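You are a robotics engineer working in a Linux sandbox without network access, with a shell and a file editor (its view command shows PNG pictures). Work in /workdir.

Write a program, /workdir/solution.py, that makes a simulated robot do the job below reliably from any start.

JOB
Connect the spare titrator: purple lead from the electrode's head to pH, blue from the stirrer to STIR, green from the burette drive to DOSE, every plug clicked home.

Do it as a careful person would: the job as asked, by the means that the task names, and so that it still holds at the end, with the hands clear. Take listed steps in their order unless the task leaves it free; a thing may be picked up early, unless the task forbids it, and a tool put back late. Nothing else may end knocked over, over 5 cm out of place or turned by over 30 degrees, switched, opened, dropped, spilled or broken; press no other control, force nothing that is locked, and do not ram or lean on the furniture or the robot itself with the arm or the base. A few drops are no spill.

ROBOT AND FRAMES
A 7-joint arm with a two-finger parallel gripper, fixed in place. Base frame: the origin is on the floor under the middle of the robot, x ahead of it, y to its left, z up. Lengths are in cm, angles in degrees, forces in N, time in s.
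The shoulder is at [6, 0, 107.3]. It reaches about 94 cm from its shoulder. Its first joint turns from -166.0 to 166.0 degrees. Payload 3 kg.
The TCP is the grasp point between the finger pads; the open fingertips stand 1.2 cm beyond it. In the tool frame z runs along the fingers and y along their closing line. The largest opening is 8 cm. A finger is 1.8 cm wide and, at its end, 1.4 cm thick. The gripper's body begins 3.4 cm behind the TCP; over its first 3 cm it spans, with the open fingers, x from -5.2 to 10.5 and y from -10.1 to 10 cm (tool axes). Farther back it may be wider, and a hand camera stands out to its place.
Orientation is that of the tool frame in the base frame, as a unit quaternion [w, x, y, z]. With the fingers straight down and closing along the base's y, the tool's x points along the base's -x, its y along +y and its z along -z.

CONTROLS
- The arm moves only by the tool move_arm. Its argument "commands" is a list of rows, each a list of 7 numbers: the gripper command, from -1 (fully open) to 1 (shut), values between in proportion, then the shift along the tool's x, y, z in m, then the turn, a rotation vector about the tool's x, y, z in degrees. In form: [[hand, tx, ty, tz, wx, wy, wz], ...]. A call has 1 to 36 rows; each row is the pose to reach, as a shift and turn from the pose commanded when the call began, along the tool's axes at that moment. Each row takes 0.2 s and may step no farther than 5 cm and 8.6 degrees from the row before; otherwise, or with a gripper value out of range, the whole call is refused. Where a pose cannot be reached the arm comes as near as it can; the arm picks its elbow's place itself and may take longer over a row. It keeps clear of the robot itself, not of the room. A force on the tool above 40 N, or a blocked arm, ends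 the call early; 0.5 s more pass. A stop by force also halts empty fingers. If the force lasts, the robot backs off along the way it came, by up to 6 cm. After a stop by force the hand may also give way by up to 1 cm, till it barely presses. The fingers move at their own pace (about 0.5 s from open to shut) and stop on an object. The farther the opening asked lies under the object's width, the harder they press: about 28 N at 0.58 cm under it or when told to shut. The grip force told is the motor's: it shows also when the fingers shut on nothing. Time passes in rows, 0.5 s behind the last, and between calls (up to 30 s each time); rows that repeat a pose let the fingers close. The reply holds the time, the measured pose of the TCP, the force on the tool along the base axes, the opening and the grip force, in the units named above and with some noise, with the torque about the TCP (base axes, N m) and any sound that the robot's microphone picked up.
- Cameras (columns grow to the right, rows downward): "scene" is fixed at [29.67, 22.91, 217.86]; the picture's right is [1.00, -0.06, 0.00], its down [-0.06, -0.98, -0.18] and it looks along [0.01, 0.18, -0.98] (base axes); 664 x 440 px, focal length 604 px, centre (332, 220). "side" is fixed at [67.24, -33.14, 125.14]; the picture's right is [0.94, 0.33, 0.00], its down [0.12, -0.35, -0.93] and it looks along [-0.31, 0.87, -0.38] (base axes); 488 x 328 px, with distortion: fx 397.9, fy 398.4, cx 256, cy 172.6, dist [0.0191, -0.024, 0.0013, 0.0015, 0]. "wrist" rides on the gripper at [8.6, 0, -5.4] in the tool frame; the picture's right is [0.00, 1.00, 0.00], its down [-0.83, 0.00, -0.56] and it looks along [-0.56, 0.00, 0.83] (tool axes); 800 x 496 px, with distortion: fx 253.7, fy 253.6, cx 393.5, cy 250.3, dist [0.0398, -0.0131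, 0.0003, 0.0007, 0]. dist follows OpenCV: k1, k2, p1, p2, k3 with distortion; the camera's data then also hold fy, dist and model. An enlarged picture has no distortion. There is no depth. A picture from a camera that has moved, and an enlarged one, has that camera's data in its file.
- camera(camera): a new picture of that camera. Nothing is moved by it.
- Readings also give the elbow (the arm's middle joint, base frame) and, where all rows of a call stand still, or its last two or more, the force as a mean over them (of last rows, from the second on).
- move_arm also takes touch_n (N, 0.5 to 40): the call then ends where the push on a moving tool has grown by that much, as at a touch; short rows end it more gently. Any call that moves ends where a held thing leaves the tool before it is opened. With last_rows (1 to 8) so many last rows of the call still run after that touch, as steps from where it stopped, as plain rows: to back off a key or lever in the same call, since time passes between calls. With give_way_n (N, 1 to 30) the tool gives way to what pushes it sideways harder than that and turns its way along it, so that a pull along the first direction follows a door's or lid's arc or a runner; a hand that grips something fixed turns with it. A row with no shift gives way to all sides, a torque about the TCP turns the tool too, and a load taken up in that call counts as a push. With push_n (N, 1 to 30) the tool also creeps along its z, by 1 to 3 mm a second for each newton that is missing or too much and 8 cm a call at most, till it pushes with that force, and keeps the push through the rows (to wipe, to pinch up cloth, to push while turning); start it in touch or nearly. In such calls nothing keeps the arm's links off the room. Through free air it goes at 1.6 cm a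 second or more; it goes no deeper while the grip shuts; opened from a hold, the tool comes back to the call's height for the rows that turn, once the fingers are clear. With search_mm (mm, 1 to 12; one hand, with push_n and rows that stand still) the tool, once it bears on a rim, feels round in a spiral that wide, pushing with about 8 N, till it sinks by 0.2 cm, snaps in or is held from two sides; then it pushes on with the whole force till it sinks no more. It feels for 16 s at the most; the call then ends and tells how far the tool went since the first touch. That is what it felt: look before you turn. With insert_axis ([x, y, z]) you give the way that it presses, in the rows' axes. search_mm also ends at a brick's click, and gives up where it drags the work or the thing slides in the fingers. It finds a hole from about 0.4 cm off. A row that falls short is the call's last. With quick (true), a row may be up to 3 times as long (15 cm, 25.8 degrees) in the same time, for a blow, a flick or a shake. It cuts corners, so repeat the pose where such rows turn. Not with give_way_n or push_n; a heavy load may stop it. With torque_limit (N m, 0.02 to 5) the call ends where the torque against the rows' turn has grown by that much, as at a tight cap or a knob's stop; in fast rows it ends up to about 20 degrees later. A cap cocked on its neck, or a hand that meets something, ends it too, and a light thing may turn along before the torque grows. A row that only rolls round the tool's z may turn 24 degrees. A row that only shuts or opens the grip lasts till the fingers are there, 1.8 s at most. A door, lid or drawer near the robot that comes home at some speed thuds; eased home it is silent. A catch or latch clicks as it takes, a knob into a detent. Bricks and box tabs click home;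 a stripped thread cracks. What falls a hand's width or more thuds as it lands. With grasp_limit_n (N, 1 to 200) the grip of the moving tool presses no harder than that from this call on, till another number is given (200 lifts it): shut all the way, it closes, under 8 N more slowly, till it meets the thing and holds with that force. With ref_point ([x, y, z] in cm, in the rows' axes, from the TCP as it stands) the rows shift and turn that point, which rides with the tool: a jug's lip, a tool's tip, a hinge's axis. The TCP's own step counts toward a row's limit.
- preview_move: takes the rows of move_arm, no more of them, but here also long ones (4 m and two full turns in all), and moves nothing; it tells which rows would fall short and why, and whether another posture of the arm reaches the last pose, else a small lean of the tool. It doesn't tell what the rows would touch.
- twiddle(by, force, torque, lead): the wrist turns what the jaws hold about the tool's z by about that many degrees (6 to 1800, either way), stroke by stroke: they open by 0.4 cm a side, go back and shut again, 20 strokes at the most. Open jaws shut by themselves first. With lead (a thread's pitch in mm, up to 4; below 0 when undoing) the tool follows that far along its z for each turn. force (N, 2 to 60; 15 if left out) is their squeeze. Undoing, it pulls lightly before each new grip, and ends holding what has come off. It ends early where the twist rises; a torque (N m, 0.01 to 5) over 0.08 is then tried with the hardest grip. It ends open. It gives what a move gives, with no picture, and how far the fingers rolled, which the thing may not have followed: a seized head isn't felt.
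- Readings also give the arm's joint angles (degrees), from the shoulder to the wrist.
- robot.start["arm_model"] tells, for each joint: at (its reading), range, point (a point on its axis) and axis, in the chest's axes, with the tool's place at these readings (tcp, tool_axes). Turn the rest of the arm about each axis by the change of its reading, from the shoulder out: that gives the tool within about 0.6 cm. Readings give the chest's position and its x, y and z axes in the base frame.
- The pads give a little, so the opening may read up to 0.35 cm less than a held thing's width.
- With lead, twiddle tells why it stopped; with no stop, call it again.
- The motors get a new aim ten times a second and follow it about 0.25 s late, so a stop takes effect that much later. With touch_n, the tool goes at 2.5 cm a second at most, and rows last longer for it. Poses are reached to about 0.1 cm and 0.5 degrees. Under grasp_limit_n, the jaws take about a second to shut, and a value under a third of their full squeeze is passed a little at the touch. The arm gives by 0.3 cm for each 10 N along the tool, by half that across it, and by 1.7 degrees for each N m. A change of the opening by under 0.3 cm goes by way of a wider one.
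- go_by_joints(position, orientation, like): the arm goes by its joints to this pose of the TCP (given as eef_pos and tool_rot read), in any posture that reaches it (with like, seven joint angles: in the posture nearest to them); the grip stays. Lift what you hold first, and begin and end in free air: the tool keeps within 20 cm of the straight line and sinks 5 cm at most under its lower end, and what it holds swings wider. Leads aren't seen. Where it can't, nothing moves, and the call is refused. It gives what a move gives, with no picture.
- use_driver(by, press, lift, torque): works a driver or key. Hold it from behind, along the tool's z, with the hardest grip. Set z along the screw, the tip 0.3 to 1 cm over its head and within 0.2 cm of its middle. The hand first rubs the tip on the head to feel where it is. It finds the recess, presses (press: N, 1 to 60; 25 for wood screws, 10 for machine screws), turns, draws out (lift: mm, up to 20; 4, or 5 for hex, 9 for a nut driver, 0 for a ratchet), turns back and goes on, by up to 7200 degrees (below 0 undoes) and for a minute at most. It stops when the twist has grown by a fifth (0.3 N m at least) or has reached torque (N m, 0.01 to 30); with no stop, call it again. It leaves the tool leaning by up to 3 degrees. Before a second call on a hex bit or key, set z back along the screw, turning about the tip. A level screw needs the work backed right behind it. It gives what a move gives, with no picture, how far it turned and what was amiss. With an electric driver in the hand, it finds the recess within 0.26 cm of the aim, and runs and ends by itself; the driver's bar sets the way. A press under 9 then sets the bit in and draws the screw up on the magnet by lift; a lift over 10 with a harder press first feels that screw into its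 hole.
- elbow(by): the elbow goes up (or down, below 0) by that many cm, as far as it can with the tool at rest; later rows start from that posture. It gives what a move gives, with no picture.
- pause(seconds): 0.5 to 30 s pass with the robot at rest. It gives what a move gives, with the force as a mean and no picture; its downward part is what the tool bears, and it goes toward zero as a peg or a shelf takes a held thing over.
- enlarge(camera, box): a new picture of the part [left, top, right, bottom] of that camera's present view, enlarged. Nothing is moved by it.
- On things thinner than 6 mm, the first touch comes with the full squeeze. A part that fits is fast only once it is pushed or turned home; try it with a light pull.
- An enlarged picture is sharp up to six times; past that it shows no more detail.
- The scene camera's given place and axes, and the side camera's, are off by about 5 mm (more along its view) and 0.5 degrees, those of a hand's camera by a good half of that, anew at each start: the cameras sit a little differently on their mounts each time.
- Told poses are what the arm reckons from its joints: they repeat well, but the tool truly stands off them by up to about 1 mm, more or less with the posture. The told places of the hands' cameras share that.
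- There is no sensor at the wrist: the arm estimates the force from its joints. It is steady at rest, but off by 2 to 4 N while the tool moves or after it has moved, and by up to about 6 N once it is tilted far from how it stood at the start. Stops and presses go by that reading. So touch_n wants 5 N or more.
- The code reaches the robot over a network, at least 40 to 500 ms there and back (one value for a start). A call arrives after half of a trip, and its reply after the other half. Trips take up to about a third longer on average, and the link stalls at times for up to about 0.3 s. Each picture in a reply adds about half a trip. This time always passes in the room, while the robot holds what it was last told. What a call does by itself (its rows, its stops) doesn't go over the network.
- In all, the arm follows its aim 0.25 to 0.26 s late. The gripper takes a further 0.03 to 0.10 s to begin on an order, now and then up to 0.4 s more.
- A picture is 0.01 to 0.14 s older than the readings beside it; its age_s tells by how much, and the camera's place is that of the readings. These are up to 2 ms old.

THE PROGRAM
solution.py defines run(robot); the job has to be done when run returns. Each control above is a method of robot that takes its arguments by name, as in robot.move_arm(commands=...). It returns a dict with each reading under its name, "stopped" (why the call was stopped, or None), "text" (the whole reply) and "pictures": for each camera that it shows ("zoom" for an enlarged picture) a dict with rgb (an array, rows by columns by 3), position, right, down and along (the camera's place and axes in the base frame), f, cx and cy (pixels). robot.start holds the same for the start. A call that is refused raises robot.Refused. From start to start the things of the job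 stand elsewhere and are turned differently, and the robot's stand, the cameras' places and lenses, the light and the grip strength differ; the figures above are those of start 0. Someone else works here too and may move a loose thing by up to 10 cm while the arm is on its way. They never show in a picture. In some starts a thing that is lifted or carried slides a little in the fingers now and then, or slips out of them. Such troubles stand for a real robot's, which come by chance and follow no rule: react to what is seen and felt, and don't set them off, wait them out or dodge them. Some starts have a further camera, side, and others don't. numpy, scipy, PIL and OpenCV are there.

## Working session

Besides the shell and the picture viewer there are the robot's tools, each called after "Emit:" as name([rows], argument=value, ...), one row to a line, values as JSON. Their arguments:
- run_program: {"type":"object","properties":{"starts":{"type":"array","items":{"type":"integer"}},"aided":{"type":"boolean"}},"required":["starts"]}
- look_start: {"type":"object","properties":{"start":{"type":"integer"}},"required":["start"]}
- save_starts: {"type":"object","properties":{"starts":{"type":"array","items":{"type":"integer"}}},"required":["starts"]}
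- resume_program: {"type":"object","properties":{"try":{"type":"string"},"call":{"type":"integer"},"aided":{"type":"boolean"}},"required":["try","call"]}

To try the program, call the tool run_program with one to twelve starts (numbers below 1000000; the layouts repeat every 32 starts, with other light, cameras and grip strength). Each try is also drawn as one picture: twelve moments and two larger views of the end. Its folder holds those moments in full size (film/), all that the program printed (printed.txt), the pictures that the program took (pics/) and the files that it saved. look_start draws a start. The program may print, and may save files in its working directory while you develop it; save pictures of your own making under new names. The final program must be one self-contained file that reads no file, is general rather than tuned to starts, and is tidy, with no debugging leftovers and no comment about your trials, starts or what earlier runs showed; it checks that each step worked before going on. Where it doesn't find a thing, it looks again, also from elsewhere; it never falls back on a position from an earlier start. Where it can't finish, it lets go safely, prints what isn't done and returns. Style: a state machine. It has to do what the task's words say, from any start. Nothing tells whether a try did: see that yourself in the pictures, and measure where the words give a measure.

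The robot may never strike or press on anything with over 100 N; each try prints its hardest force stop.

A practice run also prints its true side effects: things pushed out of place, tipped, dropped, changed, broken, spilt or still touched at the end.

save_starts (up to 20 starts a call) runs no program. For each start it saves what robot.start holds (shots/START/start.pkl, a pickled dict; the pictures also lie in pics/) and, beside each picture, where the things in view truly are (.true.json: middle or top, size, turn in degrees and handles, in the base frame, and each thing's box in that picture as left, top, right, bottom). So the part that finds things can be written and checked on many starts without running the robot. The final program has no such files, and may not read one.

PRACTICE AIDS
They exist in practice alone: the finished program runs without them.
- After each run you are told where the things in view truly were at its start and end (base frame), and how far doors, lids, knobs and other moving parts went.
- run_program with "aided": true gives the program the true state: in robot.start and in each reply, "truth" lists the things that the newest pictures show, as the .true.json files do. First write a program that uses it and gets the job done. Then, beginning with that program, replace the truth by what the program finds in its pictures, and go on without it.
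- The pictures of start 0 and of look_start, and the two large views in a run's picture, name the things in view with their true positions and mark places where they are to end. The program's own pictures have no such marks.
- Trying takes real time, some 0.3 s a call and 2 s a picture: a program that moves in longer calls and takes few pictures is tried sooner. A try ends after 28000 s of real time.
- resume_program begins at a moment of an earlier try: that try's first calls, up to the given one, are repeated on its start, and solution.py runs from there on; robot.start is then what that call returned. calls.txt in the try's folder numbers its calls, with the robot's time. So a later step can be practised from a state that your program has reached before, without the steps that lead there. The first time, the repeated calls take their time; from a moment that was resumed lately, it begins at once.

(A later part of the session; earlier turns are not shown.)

```bash
cd /workdir && cat src/50_plugs.py src/60_bench.py
```

```text
# ---------------------------------------------------------------- plugs
# A plug's pose has its origin in the middle of the body's front face and x pointing along the pin.

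BODY_LENGTH, SLEEVE_LENGTH, CABLE_RADIUS = 3.0, 1.0, 0.2


def polygon(radius, corners, phase=0.0):
    angle = np.radians(phase) + np.arange(corners) * 2 * np.pi / corners
    return radius * np.column_stack([np.cos(angle), np.sin(angle)])


def section_at(x, section):
    return np.column_stack([np.full(len(section), x), section])


class Shape:
    """The build of one kind of plug; its body's edges are rounded by bevel."""

    def __init__(self, width, height, pin, section, bevel, rolls):
        self.width, self.height, self.pin, self.rolls = width, height, pin, rolls
        self.roll_spread = 2.0 if len(rolls) == 1 else 30.0
        inset = section * (1 - 2 * bevel / np.array([width, height]))
        self.corners = np.vstack([section_at(x, s) for depth, s in
                                  ((0, inset), (0.3 * bevel, 0.3 * inset + 0.7 * section), (bevel, section))
                                  for x in (-depth, depth - BODY_LENGTH)])


def rounded_box(width, height, radius):
    arc = polygon(radius, 16, 11.25)
    return arc + np.sign(arc) * [width / 2 - radius, height / 2 - radius]


OCTAGON = polygon(0.7, 8, 22.5)
SHAPES = {"purple": Shape(1.293, 1.293, 1.0, OCTAGON, 0.04, (0, -11, 11, 22)),
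          "blue": Shape(1.293, 1.293, 1.4, OCTAGON, 0.04, (0, -11, 11, 22)),
          "green": Shape(1.7, 1.3, 0.9, rounded_box(1.7, 1.3, 0.15), 0.15, (0,))}
BODY_MIDDLE, BODY_REAR = np.array([-BODY_LENGTH / 2, 0, 0]), np.array([-BODY_LENGTH, 0, 0])
PLUG_ENDS = np.array([[1.0, 0, 0], [-BODY_LENGTH - SLEEVE_LENGTH, 0, 0]])
ABOVE_NOSE = np.array([[0, y, z] for y in (-0.3, 0, 0.3) for z in (0.85, 1.0, 1.15, 1.3)])
SLEEVE = np.vstack([section_at(-BODY_LENGTH, polygon(0.42, 10)),
                    section_at(-BODY_LENGTH - SLEEVE_LENGTH, polygon(0.28, 10))])


def hull(pixels):
    """The indices of the pixels' convex hull, in order."""
    return cv2.convexHull(pixels.astype(np.float32), returnPoints=False).ravel()


def depth_inside(pixels, shape):
    """How deep each pixel lies in the convex hull of a shape's pixels (below 0 outside)."""
    contour = shape[hull(shape)].astype(np.float32)
    return np.array([cv2.pointPolygonTest(contour, (float(u), float(v)), True) for u, v in pixels])


def silhouette(view, pose, corners, count):
    """The outline of a convex body as a view sees it."""
    pixels = view.project(pose(corners))
    order = hull(pixels)
    order = np.append(order, order[0])
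    length = np.concatenate([[0], np.cumsum(np.linalg.norm(np.diff(pixels[order], axis=0), axis=1) + 1e-9)])
    at = (np.arange(count) + 0.5) / count * length[-1]
    i = np.searchsorted(length, at) - 1
    start, tangents = corners[order[i]], corners[order[i + 1]] - corners[order[i]]
    share = (at - length[i]) / (length[i + 1] - length[i])
    return Outline(start + share[:, None] * tangents, tangents, corners.mean(axis=0))


def match_body(view, colour, pose, reach):
    """Matches a plug's silhouette, leaving out what its own sleeve hides. The reach is in cm."""
    outline = silhouette(view, pose, SHAPES[colour].corners, 56)
    if pose.local(view.camera.p)[0] < -BODY_LENGTH:
        hidden = depth_inside(view.project(pose(outline.points)), view.project(pose(SLEEVE))) > -1
        outline = outline.only(~hidden)
    return Match(view, view.tints[colour], outline, pose, max(1.5, reach * view.scale(pose.p)), 4)


def fit_plug(views, colour, guess, pivot, spread, reaches):
    """Fits a plug within a spread of a guess: shifts, and turns about a pivot.

    Returns its pose and for each view the share of its outline that was seen there.
    """
    placed = lambda x: (guess * Pose(pivot)).nudged(x) * Pose(-pivot)
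    x = np.zeros(6)
    for reach in reaches:
        matches = [match_body(view, colour, placed(x), reach) for view in views]
        blurs = [max(0.5, 0.25 * reach * view.scale(guess.p)) for view in views]
        x = solve(lambda x: np.concatenate([m.misses(placed(x)) / b for m, b in zip(matches, blurs)]),
                  x, lambda x: x / np.array(spread))
    pose = placed(x)
    return pose, [m.agreement(pose, max(1.0, 0.06 * m.view.scale(pose.p))) for m in matches]


def fit_lying_plug(views, colour, guess):
    """Fits a plug on the bench. One view can't tell its height and dip, which then stay as guessed."""
    shape = SHAPES[colour]
    spread = (2, 2, 0.02, 3, 0.5, 40) if len(views) == 1 else (2, 2, 0.2, shape.roll_spread, 3, 40)
    starts = [guess.nudged([0, 0, 0, roll, 0, 0]) for roll in (shape.rolls if len(views) > 1 else [0])]
    fits = [fit_plug(views, colour, start, BODY_MIDDLE, spread, (0.6, 0.4, 0.25, 0.15, 0.1)) for start in starts]
    pose, seen = max(fits, key=lambda fit: sum(fit[1]))
    return Pose(pose.p, level_axes(pose.heading, pose.dip)), min(seen)


def fit_raised_plug(views, colour, guess):
    """Fits a plug that other leads hold off the bench, somewhere on the first view's ray through the guess."""
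    middle = guess * Pose(BODY_MIDDLE)
    ray = views[0].camera.p - middle.p
    starts = [middle.shifted(lift * ray / ray[2]) * Pose([0, 0, 0], level_axes(0, dip)) * Pose(-BODY_MIDDLE)
              for lift, dip in itertools.product((0.7, 1.5, 2.3, 3.1, 4.0, 5.0), (-20, 0, 20))]
    spread = (1, 1, 1, 20, 15, 20)
    fits = [fit_plug(views, colour, start, BODY_MIDDLE, spread, (0.5, 0.3, 0.15, 0.1)) for start in starts]
    pose, seen = max(fits, key=lambda fit: min(fit[1]))
    return Pose(pose.p, level_axes(pose.heading, pose.dip)), min(seen)


def lies_covered(view, colour, plug):
    """Whether another lead lies on a plug where the fingers are to hold it."""
    half = SHAPES[colour].width / 2 - 0.15
    top = view.project(plug([[x, y, 0.9] for x in np.linspace(-3.4, -1.4, 15) for y in np.linspace(-half, half, 9)]))
    return sum(sample(view.masks[other], top).mean() for other in HUES if other != colour) > 0.08


def fit_seated_plug(view, colour, mouth):
    """The pose of a plug that sticks in a socket, or None where none is seen."""
    fits = [fit_plug([view], colour, mouth * Pose([-gap, 0, 0]), np.zeros(3), (1, 0.04, 0.04, 12, 2, 3),
                     (0.4, 0.25, 0.15, 0.1)) for gap in (0.0, 0.5, 1.0)]
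    fits = [(seen, pose) for pose, (seen,) in fits if seen > 0.5 and mouth.local(pose.p)[0] < 0.15]
    return max(fits, key=lambda fit: fit[0])[1] if fits else None


def fit_held_plug(view, colour, guess):
    """The pose of the plug between the fingers, seen from behind, or None where it isn't seen."""
    shape, tint, rear = SHAPES[colour], view.purity(colour), guess * Pose(BODY_REAR)
    placed = lambda x: rear.nudged(x) * Pose(-BODY_REAR)
    marks = (Outline.of_circle(0.41, 24, -BODY_LENGTH).inside_out()
             + Outline.of_circle(CABLE_RADIUS, 16, -BODY_LENGTH - SLEEVE_LENGTH))
    outline = lambda pose: silhouette(view, pose, shape.corners, 64) + marks

    slides = np.array(list(itertools.product(np.arange(-0.9, 0.91, 0.3), [0], np.arange(-0.9, 0.91, 0.04))))
    steps, best = np.array([0.05, 0.15]) * view.scale(rear.p), -np.inf
    for roll, pitch in itertools.product(shape.rolls, range(-30, 21, 2)):
        pose = placed(np.array([0, 0, 0, roll, pitch, 0.0]))
        edges = outline(pose)
        _, normals = edges.drawn(view, pose)
        pixels = view.project(pose(edges.points)[None] + (slides @ rear.R.T)[:, None])
        above = placed(np.array([0, 0, 0, 0, pitch, 0.0]))(ABOVE_NOSE)
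        drop = np.mean([sample(tint, pixels - s * normals) - sample(tint, pixels + s * normals) for s in steps], axis=0)
        beyond = np.clip(2 * sample(tint, view.project(above[None] + (slides @ rear.R.T)[:, None])) - 0.5, 0, 1)
        contrast = (drop.mean(axis=1) - 0.25 * beyond.mean(axis=1)
                    - 0.002 * abs(pitch) - 0.04 * np.linalg.norm(slides, axis=1))
        if contrast.max() > best:
            best, x = contrast.max(), np.array([*slides[np.argmax(contrast)], roll, pitch, 0])

    spread = np.array([0.4, 0.1, 0.5, shape.roll_spread, 8.0, 0.3])
    for reach in (0.12, 0.08, 0.05, 0.03):
        pixels = reach * view.scale(rear.p)
        match = Match(view, tint, outline(placed(x)), placed(x), pixels, 0.06)
        x = solve(lambda x: match.misses(placed(x)) / (0.3 * pixels), x, lambda x: x / spread)
    seen = match.agreement(placed(x), 0.025 * view.scale(rear.p))
    return placed(x) * Pose([0, 0, 0], rotation([-x[3], 0, 0])) if seen > 0.5 else None


def tail_evidence(view, colour, pose):
    """How much what lies behind a plug's body looks like a dark sleeve and a cable (0 to 2)."""
    behind = lambda steps, sides: pose([[-BODY_LENGTH - s, y, 0.15] for s in steps for y in sides])
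    beside = view.project(pose([[x, y, -0.7] for x in (-4, -2, 0) for y in (-1.8, 1.8)]))
    around = np.percentile(-sample(view.dark, beside), 60)
    sleeve = view.project(behind((0.4, 0.6, 0.8), (-0.1, 0.1)))
    dark = (-sample(view.dark, sleeve) < 0.62 * around) & (sample(view.tints[colour], sleeve) < 0.12 * around)
    cable = view.project(behind((1.4, 1.8, 2.2), np.arange(-0.6, 0.61, 0.15)))
    coloured = sample(view.masks[colour], cable).reshape(3, -1).max(axis=1)
    return dark.mean() + coloured.mean()


def turned_round(pose):
    return pose * Pose(BODY_REAR, level_axes(180))


# ---------------------------------------------------------------- the electrode

HEAD_RADIUS, HEAD_LENGTH = 0.85, 2.33
HEAD = np.vstack([section_at(x, polygon(HEAD_RADIUS, 24)) for x in (0, HEAD_LENGTH)])


def find_head(view, stirrer):
    """The pose of the socket in the electrode's head, which stands over the stirrer, or None."""
    count, _, stats, middles = cv2.connectedComponentsWithStats(view.masks["purple"].astype(np.uint8))
    for label in range(1, count):
        middle = view.on_plane([middles[label]], stirrer([5.5, 0, 0]), stirrer.R[:, 0])[0]
        _, side, height = stirrer.local(middle)
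        head = Pose(middle + HEAD_LENGTH / 2 * UP, level_axes(stirrer.heading + 180, 90))
        drawn = view.project(head(HEAD)).astype(np.float32)
        share = stats[label, cv2.CC_STAT_AREA] / max(cv2.contourArea(drawn[hull(drawn)]), 1)
        if abs(side) < 4 and 6 < height < 20 and 0.55 < share < 1.6:
            return head
    return None


def fit_head(views, head):
    """Fits the electrode's head to views from different sides; None where they don't agree."""
    x = np.zeros(3)
    for reach in (1.0, 0.6, 0.3, 0.15, 0.1):
        pose = head * Pose(x)
        matches = [Match(view, view.tints["purple"], silhouette(view, pose, HEAD, 64), pose,
                         reach * view.scale(head.p), 3) for view in views]
        x = solve(lambda x: np.concatenate([m.misses(head * Pose(x)) / (0.25 * reach * m.view.scale(head.p))
                                            for m in matches]), x, lambda x: x / 3)
    head = head * Pose(x)
    return head if all(m.agreement(head, 0.08 * m.view.scale(head.p)) > 0.55 for m in matches) else None


def refit_socket(view, socket):
    """A socket's pose, shifted to where an enlarged view shows its rim."""
    placed = lambda x: socket.pose * Pose(x)
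    rim = silhouette(view, socket.pose, HEAD, 64) if socket.upright else RING
    x, scale = np.zeros(3), view.scale(socket.pose.p)
    for reach in (0.35, 0.15, 0.08):
        match = Match(view, view.tints[socket.colour], rim, placed(x), reach * scale, 2)
        x = solve(lambda x: match.misses(placed(x)) / (0.3 * reach * scale), x, lambda x: x / [0.07, 0.15, 0.15])
    return placed(x) if match.agreement(placed(x), max(1.5, 0.04 * scale)) > 0.4 else socket.pose


# ---------------------------------------------------------------- the bench
# The bench frame has its origin under the titrator's middle socket, x pointing into the devices and y to the left.

# Blocks that make up each device: from x, to x, half width, height.
DEVICE_BLOCKS = {"titrator": [(0, 14.5, 9.0, 15.5)],
                 "stirrer": [(0, 13, 5.5, 9.3), (4.2, 13.5, 1.3, 19.3), (10.5, 13.5, 1.0, 23.5)],
                 "drive": [(0, 14, 5.1, 10.3), (1.0, 6.2, 2.5, 21.5), (5.5, 14, 5.1, 22.5)]}
CLUTTER_HEIGHT = 10.0
TRACE_STEP = 0.5


class Socket:
    """A socket, and how far the hand must lean back to bring a plug home in it."""

    def __init__(self, name, colour, pose, lean):
        self.name, self.colour, self.pose, self.lean = name, colour, pose, lean
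        self.upright = pose.R[2, 0] < -0.5
        self.plugged, self.tries = False, 0


class Loose:
    """A plug that lies on the bench."""

    def __init__(self, colour, pose):
        self.colour, self.pose = colour, pose

    @property
    def middle(self):
        return self.pose(BODY_MIDDLE)


class Chart:
    """A top view of the bench; rows run toward the devices, columns to the left."""
    CELL = 0.15
    CORNER, EXTENT = np.array([-30.0, -54.0]), np.array([45.0, 108.0])

    def __init__(self, frame):
        self.frame, self.shape = frame, tuple(np.round(self.EXTENT / self.CELL).astype(int))
        self.places = np.indices(self.shape).transpose(1, 2, 0) * self.CELL + self.CORNER
        self.x, self.y = self.places[..., 0], self.places[..., 1]

    def pixels(self, view, height):
        return view.project(self.frame(np.dstack([self.places, np.full(self.shape, height)])))

    def coloured(self, view, colour, height):
        pixels = self.pixels(view, height)
        return (sample(view.masks[colour], pixels) > 0.5) & view.shows(pixels)

    def cells(self, points):
        """The rows and columns under base frame points, kept within the chart."""
        cells = np.round((self.frame.local(points)[..., :2] - self.CORNER) / self.CELL).astype(int)
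        return tuple(np.moveaxis(np.clip(cells, 0, np.array(self.shape) - 1), -1, 0))

    def block(self, pose, back, front, half_width):
        """The cells under a rectangle that lies along a pose's x."""
        rows, columns = self.cells(pose([[back, -half_width, 0], [front, -half_width, 0],
                                         [front, half_width, 0], [back, half_width, 0]]))
        return cv2.fillConvexPoly(np.zeros(self.shape, np.uint8), np.column_stack([columns, rows]), 1) > 0

    def around(self, point, radius):
        """The cells within a radius of a base frame point."""
        return np.linalg.norm(self.places - self.frame.local(point)[:2], axis=2) < radius

    def disc(self, radius):
        size = 2 * int(round(radius / self.CELL)) + 1
        return cv2.getStructuringElement(cv2.MORPH_ELLIPSE, (size, size))

    def grown(self, cells, radius):
        return cv2.dilate(cells.astype(np.float32), self.disc(radius)).astype(cells.dtype)

    def thick(self, cells, radius):
        """Those parts of a mask that a disc of this radius fits into."""
        return cv2.morphologyEx(cells.astype(np.uint8), cv2.MORPH_OPEN, self.disc(radius)) > 0


class Bench:
    """The devices with their sockets, and what else stands and lies before them."""

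    def __init__(self, faces, head, views):
        titrator = faces["titrator"]
        self.frame = titrator.shifted(-SOCKET_HEIGHT * UP)
        self.chart = chart = Chart(self.frame)
        on_titrator = lambda colour: titrator * Pose([0, FACES["titrator"][colour], 0])
        self.sockets = [Socket("pH", "purple", on_titrator("purple"), 29.5),
                        Socket("the electrode's head", "purple", head, 25.0),
                        Socket("the stirrer", "blue", faces["stirrer"], 26.0),
                        Socket("STIR", "blue", on_titrator("blue"), 29.5),
                        Socket("the burette drive", "green", faces["drive"], 26.0),
                        Socket("DOSE", "green", on_titrator("green"), 29.5)]
        self.devices = np.max([chart.block(faces[name], *block[:3]) * np.float32(block[3])
                               for name, blocks in DEVICE_BLOCKS.items() for block in blocks], axis=0)
        bare, shown = zip(*(self.bare(view) for view in views))
        self.ever_bare, shown = np.any(bare, axis=0), np.any(shown, axis=0)
        rows = np.flatnonzero(self.ever_bare.sum(axis=1) > 0.5 * shown.sum(axis=1))
        columns = np.flatnonzero(self.ever_bare.sum(axis=0) > 0.25 * shown.sum(axis=0))
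        self.top = np.zeros(chart.shape, bool)
        self.top[rows[0] + 2:, columns[0] + 2:columns[-1] - 1] = True
        self.depth = -chart.x[rows[0], 0]
        self.inland = cv2.distanceTransform(self.top.astype(np.uint8), cv2.DIST_L2, 3) * chart.CELL + 0.2
        self.clutter = np.zeros(chart.shape, bool)
        for view in views:
            self.note_clutter(view)

    def side(self, pose):
        return self.frame.local(pose.p)[1]

    def out(self, point):
        """How far a point lies before the devices."""
        return -self.frame.local(point)[0]

    def heading(self, pose):
        """The heading of a plug, or of a hand with its camera behind, counted the way the wrist can turn."""
        x, y, _ = pose.R[:, 1] @ self.frame.R
        return wrap(np.degrees(np.arctan2(-x, y)) - 35) + 35

    def bare(self, view):
        """The cells that show the bare bench, and all that the view shows."""
        chart = self.chart
        pixels = chart.pixels(view, 0.0)
        shown, shade = view.shows(pixels), np.log(sample(view.rgb, pixels) + 8)
        light = shade.mean(axis=2)
        hue = shade - light[..., None]
        strip = shown & (np.abs(chart.x + 9) < 7) & (np.abs(chart.y) < 28)
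        alike = np.linalg.norm(hue - np.median(hue[strip], axis=0), axis=2) < 0.09
        return shown & alike & (np.abs(light - np.median(light[strip]) + 0.1) < 0.5), shown

    def leads(self, view, height):
        """The cells under anything that has a lead's colour, if it lies at this height."""
        return np.any([self.chart.coloured(view, colour, height) for colour in HUES], axis=0)

    def cables(self, view, plug):
        """The cells under cables, on the bench or a little over it, but for a plug and its own tail."""
        chart = self.chart
        own = chart.block(plug.pose, -7, 1.8, SHAPES[plug.colour].width / 2 + 0.6)
        return np.any([chart.coloured(view, colour, height) & ~(own & (colour == plug.colour))
                       for colour in HUES for height in (CABLE_RADIUS, 1.0)], axis=0)

    def note_clutter(self, view):
        """Notes what stands on the bench besides the leads, where the devices don't hide it."""
        chart = self.chart
        bare, shown = self.bare(view)
        self.ever_bare |= bare
        leads = chart.grown(self.leads(view, 0.0), 0.45)
        other = self.top & ~bare & ~leads & ((chart.x < -0.8) | ~self.ever_bare) & (self.devices == 0)
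        self.clutter = np.where(shown, chart.thick(other & shown, 0.9), self.clutter)

    def heights(self, margin, plugs=()):
        """How high things stand over each cell, with a margin round these loose plugs and more round the rest."""
        chart = self.chart
        fixed = [self.devices, self.clutter * np.float32(CLUTTER_HEIGHT)]
        fixed += [chart.block(socket.pose, -4, 0, 0.9) * np.float32(SOCKET_HEIGHT + 0.8)
                  for socket in self.sockets if socket.plugged and not socket.upright]
        loose = [np.zeros_like(self.devices)]
        loose += [chart.block(plug.pose, -3.7, 0.9, SHAPES[plug.colour].width / 2) * np.float32(1.3) for plug in plugs]
        return np.maximum(chart.grown(np.max(fixed, axis=0), margin + 0.3),
                          chart.grown(np.max(loose, axis=0), max(margin, 0)))

    def clears(self, heights, points):
        return bool(np.all(points[:, 2] - self.frame.p[2] > heights[self.chart.cells(points)]))

    def plug_patches(self, view, colour):
        """Poses, up to their sense, for the patches of a colour that are as thick as a plug."""
        chart, height = self.chart, SHAPES[colour].height / 2
        cells = chart.thick(chart.coloured(view, colour, height) & (self.devices == 0), 0.45)
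        count, labels, stats, _ = cv2.connectedComponentsWithStats(cells.astype(np.uint8))
        seats = view.project([socket.pose(BODY_MIDDLE) for socket in self.sockets if socket.colour == colour])
        for label in range(1, count):
            if 1.3 < stats[label, cv2.CC_STAT_AREA] * chart.CELL ** 2 < 13:
                places = chart.places[labels == label]
                axis = np.linalg.eigh(np.cov(places.T))[1][:, 1]
                middle = self.frame * Pose([*places.mean(axis=0), height], level_axes(heading_of(axis)))
                if np.linalg.norm(seats - view.project(middle.p), axis=1).min() > 1.5 * view.scale(middle.p):
                    yield middle * Pose(-BODY_MIDDLE)

    def find_plugs(self, view, colour):
        """The plugs of a colour that lie on the bench, the surest first."""
        found = []
        for guess in self.plug_patches(view, colour):
            pose, seen = fit_lying_plug([view], colour, guess)
            evidence, pose = max(((tail_evidence(view, colour, p), p) for p in (pose, turned_round(pose))),
                                 key=lambda sense: sense[0])
            on_bench = (self.top & self.ever_bare)[self.chart.around(pose(BODY_MIDDLE), 3.5)].mean() > 0.12
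            if seen > 0.3 and evidence > 1.1 and on_bench:
                found.append((seen + evidence, pose))
        return [Loose(colour, pose) for _, pose in sorted(found, key=lambda plug: -plug[0])][:2]

    def trace_lead(self, view, colour, plug, length):
        """Bench x and y along a lead from the pose of one of its plugs on, as if all of it lay on the bench."""
        own = cv2.GaussianBlur(self.chart.coloured(view, colour, CABLE_RADIUS).astype(np.float32), (0, 0), 1.3)
        body = plug([[-back, 0, CABLE_RADIUS - SHAPES[colour].height / 2] for back in np.arange(0, 4.6, TRACE_STEP)])
        path = list(self.frame.local(view.on_plane(view.project(body), self.frame.p + CABLE_RADIUS * UP))[:, :2])
        heading, lost = np.radians(heading_of(path[-1] - path[0])), 0
        bends = np.radians(np.arange(-24, 25, 3))[:, None]
        while len(path) * TRACE_STEP < length and lost < 5:
            angles = heading + bends * [1, 1.3, 1.5, 1.6]
            ahead = path[-1] + TRACE_STEP * np.cumsum(np.dstack([np.cos(angles), np.sin(angles)]), axis=1)
            support = sample(own, ((ahead - Chart.CORNER) / Chart.CELL)[..., ::-1])
            best = np.argmax(support.mean(axis=1) - 0.15 * np.abs(bends[:, 0]))
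            heading, lost = angles[best, 0], 0 if support[best, 0] > 0.15 else lost + 1
            path.append(ahead[best, 0])
        return np.array(path[:len(path) - lost])
```

```bash
cd /workdir && cat src/65_hand.py src/70_arm.py
```

```text
# ---------------------------------------------------------------- planning for the hand

GRASP_BACK = 2.6      # from a plug's front face to the TCP
GRASP_SPARE = 0.6     # how much wider than the plug the fingers come down: too little for a cable to get between
SKEW_SLIP = 0.013     # how far a plug slides forward for each degree that the shutting fingers turn it
LOW_GAP = 0.14        # from the bench to the fingertips, for a deep grip or to catch a cable
HIGH_GAP = 0.44       # and where they are to pass over cables
SAFE_INLAND = 3.0     # a plug nearer than this to the bench's edge is in danger of falling
FINGER_THICKNESS = 1.4
RAKE_REACH = 26.0     # how far from a plug its cable is raked or pinched at the most
LEAD_LENGTH = 54.0    # from one plug's front to the other's, at the most
TOW_OPENING, TOW_LIFT, TOW_LENGTH = 1.6, 1.5, 8.0
TOW_RELEASE = 5.0     # wide enough for a cable not to stay on a pad


def prism(profile, half_width):
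    """Points on a part of the hand that has this profile in the tool's x and z."""
    corners = np.array(profile, float)
    rim = np.vstack([np.linspace(a, b, int(np.linalg.norm(b - a)) + 1, endpoint=False)
                     for a, b in zip(corners, np.roll(corners, -1, axis=0))])
    across = np.linspace(-half_width, half_width, int(2.5 * half_width) + 2)
    return np.array([[x, y, z] for y in across for x, z in rim])


HAND_FRONT = prism([(-5.2, -4.65), (-2.9, -4.65), (-2.9, -8.4), (-5.2, -8.4)], 1.4)
HAND = np.vstack([HAND_FRONT,
                  prism([(-1.7, -3.4), (1.7, -3.4), (3.0, -11), (-3.0, -11)], 10.1),
                  prism([(-4.6, -11), (4.6, -11), (4.6, -22), (-4.6, -22)], 9.0),
                  prism([(7.45, -6.2), (9.45, -4.85), (11.1, -7.0), (9.1, -8.5), (3.0, -10.0)], 1.3)])
FINGER_PROFILE = [(-0.86, 0.95), (-0.6, 1.2), (0.6, 1.2), (0.86, 0.95), (1.0, -3.4), (-1.0, -3.4)]


@lru_cache
def hand_points(opening, closing=False):
    """Points on the hand; when it is closing, also on all that its fingers pass through."""
    if closing:
        return np.vstack([HAND, prism(FINGER_PROFILE, opening / 2 + FINGER_THICKNESS)])
    finger = prism(FINGER_PROFILE, FINGER_THICKNESS / 2)
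    return np.vstack([HAND] + [finger + [0, side * (opening + FINGER_THICKNESS) / 2, 0] for side in (-1, 1)])


def tip_drop(lean):
    """How far the fingertips reach below the TCP."""
    return max(z * np.cos(np.radians(lean)) + x * np.sin(np.radians(lean)) for x, z in FINGER_PROFILE) + 0.03


def hand_at(frame, out, side, height, lean, heading=0.0):
    """A pose of the hand before the devices."""
    return frame * Pose([-out, side, height], level_axes(heading) @ hand_axes(lean))


def grasp_of(plug, colour, lean, back=GRASP_BACK):
    """The hand's pose for holding a plug."""
    return plug * Pose([-back, 0, LOW_GAP + tip_drop(lean) - SHAPES[colour].height / 2], hand_axes(lean))


# A way to take a lying plug: the hand's lean, its skew to the plug, how far back it holds it,
# whether it takes no heed of the plug's dip, and whether it comes from the pin's end.
Way = namedtuple("Way", "lean skew back level backward")
WAYS_TO_MOVE = [Way(lean, skew, back + SKEW_SLIP * skew, True, backward)
                for backward in (False, True) for back in (1.7, 0.8, 2.4)
                for skew in (0, 15, 30, 40, 48, 55) for lean in (10, 26) if back == 1.7 or skew <= 30]
EASY_WAYS_TO_MOVE = [way for way in WAYS_TO_MOVE if way.skew <= 30 and not way.backward]


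def ways_to_plug_in(lean):
    return [Way(lean, skew, GRASP_BACK, level, False) for skew in (0, 8, 16, 24) for level in (False, True)]


class Grip:
    """The hand's pose and opening for taking a plug. Fingers that come down askew turn it into line as they shut."""

    def __init__(self, bench, plug, way, cables):
        lying = Pose(plug.pose.p, level_axes(plug.pose.heading)) if way.level else plug.pose
        lying = turned_round(lying) if way.backward else lying
        slant, skew = np.radians(way.skew), -np.copysign(way.skew, bench.heading(lying))
        aligned = lying * Pose([SKEW_SLIP * way.skew - way.back, 0, 0], level_axes(skew)) * Pose([way.back, 0, 0])
        self.way = way
        self.opening = SHAPES[plug.colour].width / np.cos(slant) + 1.8 * np.tan(slant) + GRASP_SPARE
        self.aligned = turned_round(aligned) if way.backward else aligned
        sweep = np.linspace(-1, 1, 41) * (self.opening / 2 + FINGER_THICKNESS + 0.1)
        swept = aligned([[x - way.back, y, 0] for x in (-0.5, 0, 0.5, 1) for y in sweep])
        gap = HIGH_GAP if cables is not None and cables[bench.chart.cells(swept)].any() else LOW_GAP
        pose = grasp_of(aligned, plug.colour, way.lean, way.back)
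        lowest = pose([[x, 0, z] for x, z in FINGER_PROFILE])[:, 2].min() - bench.frame.p[2]
        self.pose = pose.shifted(max(gap - lowest, 0) * UP)


def plan_grip(bench, heights, plug, ways, cables=None):
    """A grip in the first of these ways that the hand has room for, or None."""
    for way in ways:
        grip = Grip(bench, plug, way, cables)
        points = grip.pose(hand_points(round(grip.opening, 1), closing=True))
        if bench.heading(grip.pose) > -125 and bench.clears(heights, points):
            return grip
    return None


def elbow_room(bench, plug):
    """The cells that have to be free of other plugs before a plug is drawn out from the devices."""
    chart, out = bench.chart, bench.out(plug.middle)
    beside = np.abs(chart.y - bench.frame.local(plug.middle)[1]) < 5.2
    return beside & (-chart.x > out) & (-chart.x < max(out, 8) + 5)


def plan_spot(bench, view, plug, others, taboo, held):
    """The nearest pose in which to lay a plug so that it is safe and can be taken for its socket, or None.

    It is laid with its pin turned toward the devices, and with room for its cable to swing it back.
    """
    chart, heights, cables = bench.chart, bench.heights(0.8, others), bench.cables(view, plug)
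    x, y, _ = bench.frame.local(plug.middle)
    heading, spots = bench.heading(plug.pose), []
    lying = lambda place, angle: bench.frame * Pose([*place, 0.65], level_axes(angle)) * Pose(-BODY_MIDDLE)
    for dx, dy in itertools.product(np.arange(-10, 8.0), np.arange(-10, 11.0)):
        cell = chart.cells(bench.frame([x + dx, y + dy, 0]))
        if bench.inland[cell] > SAFE_INLAND + 1.7 and not taboo[cell]:
            limit = np.interp(-x - dx, [10, 14], [62, 90])
            spot = lying((x + dx, y + dy), np.clip(heading, -limit, limit))
            under = cables[chart.cells(spot([[a, b, 0] for a in (-3, -2, -1, 0) for b in np.arange(-2, 2.1, 0.25)]))]
            stretch = dy * np.sin(np.radians(heading))
            crowding = sum(max(6 - np.linalg.norm(other.middle - spot(BODY_MIDDLE)), 0) for other in others)
            cost = np.hypot(dx, dy) + max(2 * stretch, -0.5 * stretch) + 2.5 * under.any() + 2 * crowding
            spots.append((cost, (x + dx, y + dy), spot))

    def takeable(place, limit):
        swung = lying(place, np.copysign(min(abs(heading) + 10, limit), heading))
        return plan_grip(bench, heights, Loose(plug.colour, swung), ways_to_plug_in(29.5))

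    nearest, most = None, np.inf
    for cost, place, spot in sorted(spots, key=lambda spot: spot[0]):
        if cost > most:
            break
        if bench.clears(heights, (spot * held.inverse())(hand_points(4.0, closing=True))) and takeable(place, 98):
            if takeable(place, 125):
                return spot
            if nearest is None:
                nearest, most = spot, cost + 4
    return nearest


def between(start, end, count):
    """Poses spread evenly along a straight move."""
    spin = rotation_vector(start.R.T @ end.R)
    shares = np.arange(1, count + 1) / count
    return [Pose(start.p + (end.p - start.p) * share, start.R @ rotation(spin * share)) for share in shares]


# How a raking finger may be set down: its cost, the room it leaves to the cable, and the hand's lean.
RAKE_STANCES = ((0, 0.8, 27), (1.5, 0.4, 27), (3, 0.4, 33))


def rake_starts(bench, heights, lead):
    """Poses in which a fingertip stands right behind a lead, as (cost, opening, pose, index of the lead's point)."""
    radii = np.interp(TRACE_STEP * np.arange(len(lead)) - BODY_LENGTH, [0, SLEEVE_LENGTH], [1.1, CABLE_RADIUS])
    for index in range(2, len(lead) - 2, 2):
        run = lead[index + 2] - lead[index - 2]
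        if abs(run[1]) < 0.6 * np.linalg.norm(run):
            continue
        nearby = np.abs(np.arange(len(lead)) - index) < 9
        for opening, finger in ((0.0, 0), (3.0, -1), (3.0, 1), (7.6, -1), (7.6, 1)):
            touched = nearby & (np.abs(lead[:, 1] - lead[index, 1]) < (0.8 if finger else 1.5))
            innermost = np.max(lead[touched, 0] + radii[touched])
            for (cost, spare, lean), heading in itertools.product(RAKE_STANCES, (0, -15, 15)):
                tip = hand_at(bench.frame, -innermost - spare, lead[index, 1], LOW_GAP + tip_drop(lean), lean, heading)
                pose = tip * Pose([0, -finger * (opening + FINGER_THICKNESS) / 2, 0])
                if bench.clears(heights, pose(hand_points(opening))):
                    yield cost + abs(heading) / 6 + opening / 5, opening, pose, index
                    break


def raked(bench, plug, hook, reach):
    """Where a plug will lie when its lead, at reach from its front, is drawn out to hook (bench x and y)."""
    heading = bench.heading(plug.pose)
    angle = max(90 - 6 * (reach - 4), 25)
    angle = np.copysign(min(angle, abs(heading)) if reach > 4 else angle, heading)
    chord = level_axes((angle + np.copysign(90, heading)) / 2 if reach > 4 else angle)[:2, 0]
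    return Loose(plug.colour, bench.frame * Pose([*(hook + reach * chord), 0.65], level_axes(angle)))


def plan_rake(bench, view, plug, others, earlier, margin):
    """A stroke of the fingertips that draws a plug to where it can be taken: (opening, start, end), or None.

    It keeps the fingertips off cables and other plugs, and away from the starts of earlier strokes.
    """
    chart, outward = bench.chart, -bench.frame.R[:, 0]
    crowded, fixed = bench.heights(margin, others), bench.heights(margin)
    roomy = np.maximum(bench.heights(0.9), crowded)
    lead, cables = bench.trace_lead(view, plug.colour, plug.pose, RAKE_REACH), bench.leads(view, CABLE_RADIUS)
    best, least = None, np.inf
    for cost, opening, start, index in rake_starts(bench, crowded, lead):
        tips = start([[0.6, side * (opening / 2 + y), 1.2] for side in (-1, 1) for y in (0.1, 0.7, 1.3)])
        gaps = bench.frame.local(tips)[:, None, :2] - lead
        caught = np.flatnonzero(np.any((np.abs(gaps[..., 1]) < 0.3) & (np.abs(gaps[..., 0] - 1.5) < 1.5), axis=0))
        index = min([index, *caught])
        reach = TRACE_STEP * index
        cost += (0.6 * abs(reach - 6.5) + 6 * np.any(cables[chart.cells(tips)])
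                 + 5 * sum(np.linalg.norm(start.p - pose.p) < 2 for pose in earlier))
        slack, points = bench.frame.local(start.p)[0] - lead[index, 0], hand_points(opening)
        for length in np.arange(1.0, bench.depth - 5.5 + bench.frame.local(start.p)[0], 1.0):
            end = start.shifted(length * outward)
            if cost + 0.2 * length > least or not bench.clears(fixed, end(points)):
                break
            if length > slack + 2:
                goal = raked(bench, plug, lead[index] - [length - slack + 0.7, 0], reach)
                doubt = 0 if plan_grip(bench, roomy, goal, EASY_WAYS_TO_MOVE) else 8 + 0.5 * abs(bench.out(end.p) - 14)
                total = cost + 0.2 * length + doubt + 3 * (not bench.clears(crowded, end(points)))
                if total < least:
                    best, least = (opening, start, end), total
    return best


def plan_tow(bench, view, colour, lead, others, anchored):
    """A pinch and short pull that draws the beginning of a traced lead toward the open: (opening, start, end), or None.

    The rest of the lead is left slack if it is anchored in a socket, and else isn't pushed toward the bench's edge.
    """
    chart, heights, points = bench.chart, bench.heights(0.3, others), hand_points(TOW_OPENING, closing=True)
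    foreign = np.any([chart.coloured(view, other, CABLE_RADIUS) for other in HUES if other != colour], axis=0)
    inland = lambda places: bench.inland[chart.cells(bench.frame(np.column_stack([places, 0 * places[:, 0]])))].min()
    last, tows = min(len(lead) * TRACE_STEP - (16 if anchored else 2), RAKE_REACH), []
    for index, skew in itertools.product(range(11, int(last / TRACE_STEP), 2), (0, 25)):
        hook, rest, heading = lead[index], lead[index:], heading_of(lead[index - 2] - lead[index + 2])
        heading = wrap(heading + 180) if abs(heading) > 110 else heading
        heading -= np.copysign(skew, heading)
        start = hand_at(bench.frame, -hook[0], hook[1], LOW_GAP + tip_drop(10), 10, heading)
        under = start([[x, y, 1.2] for x in (-0.6, 0, 0.6) for y in np.linspace(-2.2, 2.2, 31)])
        if foreign[chart.cells(under)].any() or not bench.clears(heights, start(points)):
            continue
        for pull in polygon(TOW_LENGTH, 24):
            goal = hook + pull
            drawn = np.linalg.norm(goal - lead[0]) - TRACE_STEP * index
            if anchored:
                safe = np.linalg.norm(goal - rest[-1]) < 0.8 * TRACE_STEP * len(rest)
            else:
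                safe = inland(rest + pull) >= np.clip(inland(rest), 1.5, SAFE_INLAND)
            if safe and drawn > 2 and 9 < -goal[0] < bench.depth - 5:
                cost = 0.4 * abs(goal[0] + 13) + 0.05 * index + 0.04 * skew - drawn
                tows.append((cost, start, start.shifted(bench.frame.R[:, :2] @ pull)))
    for _, start, end in sorted(tows, key=lambda tow: tow[0]):
        halfway = between(start, end, 2)[0].shifted(TOW_LIFT * UP)
        if bench.clears(heights, np.vstack([halfway(points), end(hand_points(TOW_RELEASE, closing=True))])):
            return TOW_OPENING, start, end
    return None


def plan_route(bench, start, goal, points, floor):
    """Stations from one pose of the hand to another: the lowest clear way, at floor's height or more."""
    heights, frame = bench.heights(0.7), bench.frame

    def moved(pose, out, height):
        x, y, z = frame.local(pose.p)
        return Pose(frame([min(x, -out), y, max(z, height)]), pose.R)

    heading = np.mean([bench.heading(pose) for pose in (start, goal)])
    lean = np.mean([np.degrees(np.arctan2(-pose.R[2, 0], -pose.R[2, 2])) for pose in (start, goal)])
    halfway = frame.R @ level_axes(heading) @ hand_axes(lean)
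    for height, out in itertools.product([floor] + [h for h in (16, 22, 28, 34) if h > floor], (-np.inf, 8, 13)):
        first, last = moved(start, out, height), moved(goal, out, height)
        middle = Pose((first.p + last.p) / 2, halfway)
        path = between(first, middle, 10) + between(middle, last, 10)
        if all(bench.clears(heights + 0.5, pose(points)) for pose in path):
            break
    return [moved(start, -np.inf, height), first, middle, last, moved(goal, -np.inf, height), goal]


# ---------------------------------------------------------------- the arm

SHOULDER_X = 6.0


class Arm:
    """Moves the hand through poses and takes pictures with it."""

    def __init__(self, robot):
        self.robot, self.optics, self.asked_opening = robot, Optics(), 8.0
        self.sounds = ""
        self.note(robot.start)
        self.wide = View(robot.start["pictures"]["wrist"], self.tool, self.opening, self.optics)

    def note(self, reply):
        w, x, y, z = reply["tool_rot"]
        self.tool = Pose(reply["eef_pos"], Rotation.from_quat([x, y, z, w]).as_matrix())
        self.opening = reply["grip_width"]
        self.stopped = bool(reply.get("stopped"))
        self.sounds += str(reply.get("heard", ""))

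    def heard(self, sound):
        """Whether a sound was heard since it was last asked for."""
        heard, self.sounds = sound in self.sounds, self.sounds.replace(sound, "")
        return heard

    def rows(self, poses):
        """The poses as rows of a call that begins where the hand is."""
        steps = [self.tool.inverse() * pose for pose in poses]
        grip = float(np.clip(1 - self.asked_opening / 4, -1, 1))
        return [[grip, *(step.p / 100).tolist(), *rotation_vector(step.R).tolist()] for step in steps]

    def move(self, *stations, step=4.6, turn=8.2, **options):
        """Goes through the stations in straight lines; returns whether nothing stopped it."""
        path = []
        for last, station in zip((self.tool, *stations), stations):
            steps = max(np.linalg.norm(station.p - last.p) / step,
                        np.linalg.norm(rotation_vector(last.R.T @ station.R)) / turn)
            path += between(last, station, int(np.ceil(steps - 1e-3)))
        while path:
            count = 1
            while count < min(36, len(path)) and np.linalg.norm(rotation_vector(self.tool.R.T @ path[count].R)) < 165:
                count += 1
            self.note(self.robot.move_arm(commands=self.rows(path[:count]), **options))
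            if self.stopped or np.linalg.norm(self.tool.p - path[count - 1].p) > 0.9:
                return False
            path = path[count:]
        return True

    def lower(self, goal):
        """Comes down on a pose from above, gently at the end; stops where the fingers touch something."""
        self.move(goal.shifted(1.2 * UP))
        self.move(*(goal.shifted(height * UP) for height in (0.9, 0.6, 0.36, 0.2, 0.1, 0.04, 0)), touch_n=8)

    def change_posture(self, goal, swivel):
        """Goes to a pose in free air with the wrist bent the way that leaves it most room."""
        bearing = np.degrees(np.arctan2(goal.p[1], goal.p[0] - SHOULDER_X))
        roll = wrap(bearing - np.degrees(np.arctan2(-goal.R[0, 1], goal.R[1, 1])) + 45) - 45
        x, y, z, w = Rotation.from_matrix(goal.R).as_quat().tolist()
        self.note(self.robot.go_by_joints(position=goal.p.tolist(), orientation=[w, x, y, z],
                                          like=[bearing - swivel, -10, swivel, 140, 0, 50, roll]))

    def set_opening(self, opening):
        self.asked_opening = opening
        self.note(self.robot.move_arm(commands=self.rows([self.tool] * 2)))

    def press(self, goal, force, step):
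        """Creeps toward a pose until the push has grown by force, and takes the load off; tells if it got there."""
        arrived = self.move(goal, step=step, touch_n=force)
        if arrived and np.linalg.norm(self.tool.p - goal.p) > 0.2:
            self.move(self.tool.shifted(self.tool.p - goal.p))
        return arrived

    def feel_in(self, direction, force, width):
        """Presses along a direction while feeling round (width in mm) for a hole."""
        self.note(self.robot.move_arm(commands=self.rows([self.tool] * 3), push_n=force, search_mm=width,
                                      insert_axis=(direction @ self.tool.R).tolist()))

    def look(self):
        picture = self.robot.camera(camera="wrist")["pictures"]["wrist"]
        self.wide = View(picture, self.tool, self.opening, self.optics)
        return self.wide

    def zoom(self, points, margin):
        """An enlarged picture of the part of the present view that holds the points, with a margin in cm."""
        wide = self.wide
        points = wide.tool(self.tool.local(np.atleast_2d(points)))
        pixels = wide.project(points)
        half = np.ptp(pixels, axis=0) / 2 + margin * wide.scale(points[0])
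        half = wide.size * np.clip(np.max(half / wide.size), 1 / 12, 0.45)
        middle = np.clip((pixels.min(axis=0) + pixels.max(axis=0)) / 2, half + 1, wide.size - half - 1)
        box = np.round(np.concatenate([middle - half, middle + half])).astype(int).tolist()
        picture = self.robot.enlarge(camera="wrist", box=box)["pictures"]["zoom"]
        return View(picture, self.tool, self.opening, self.optics)
```

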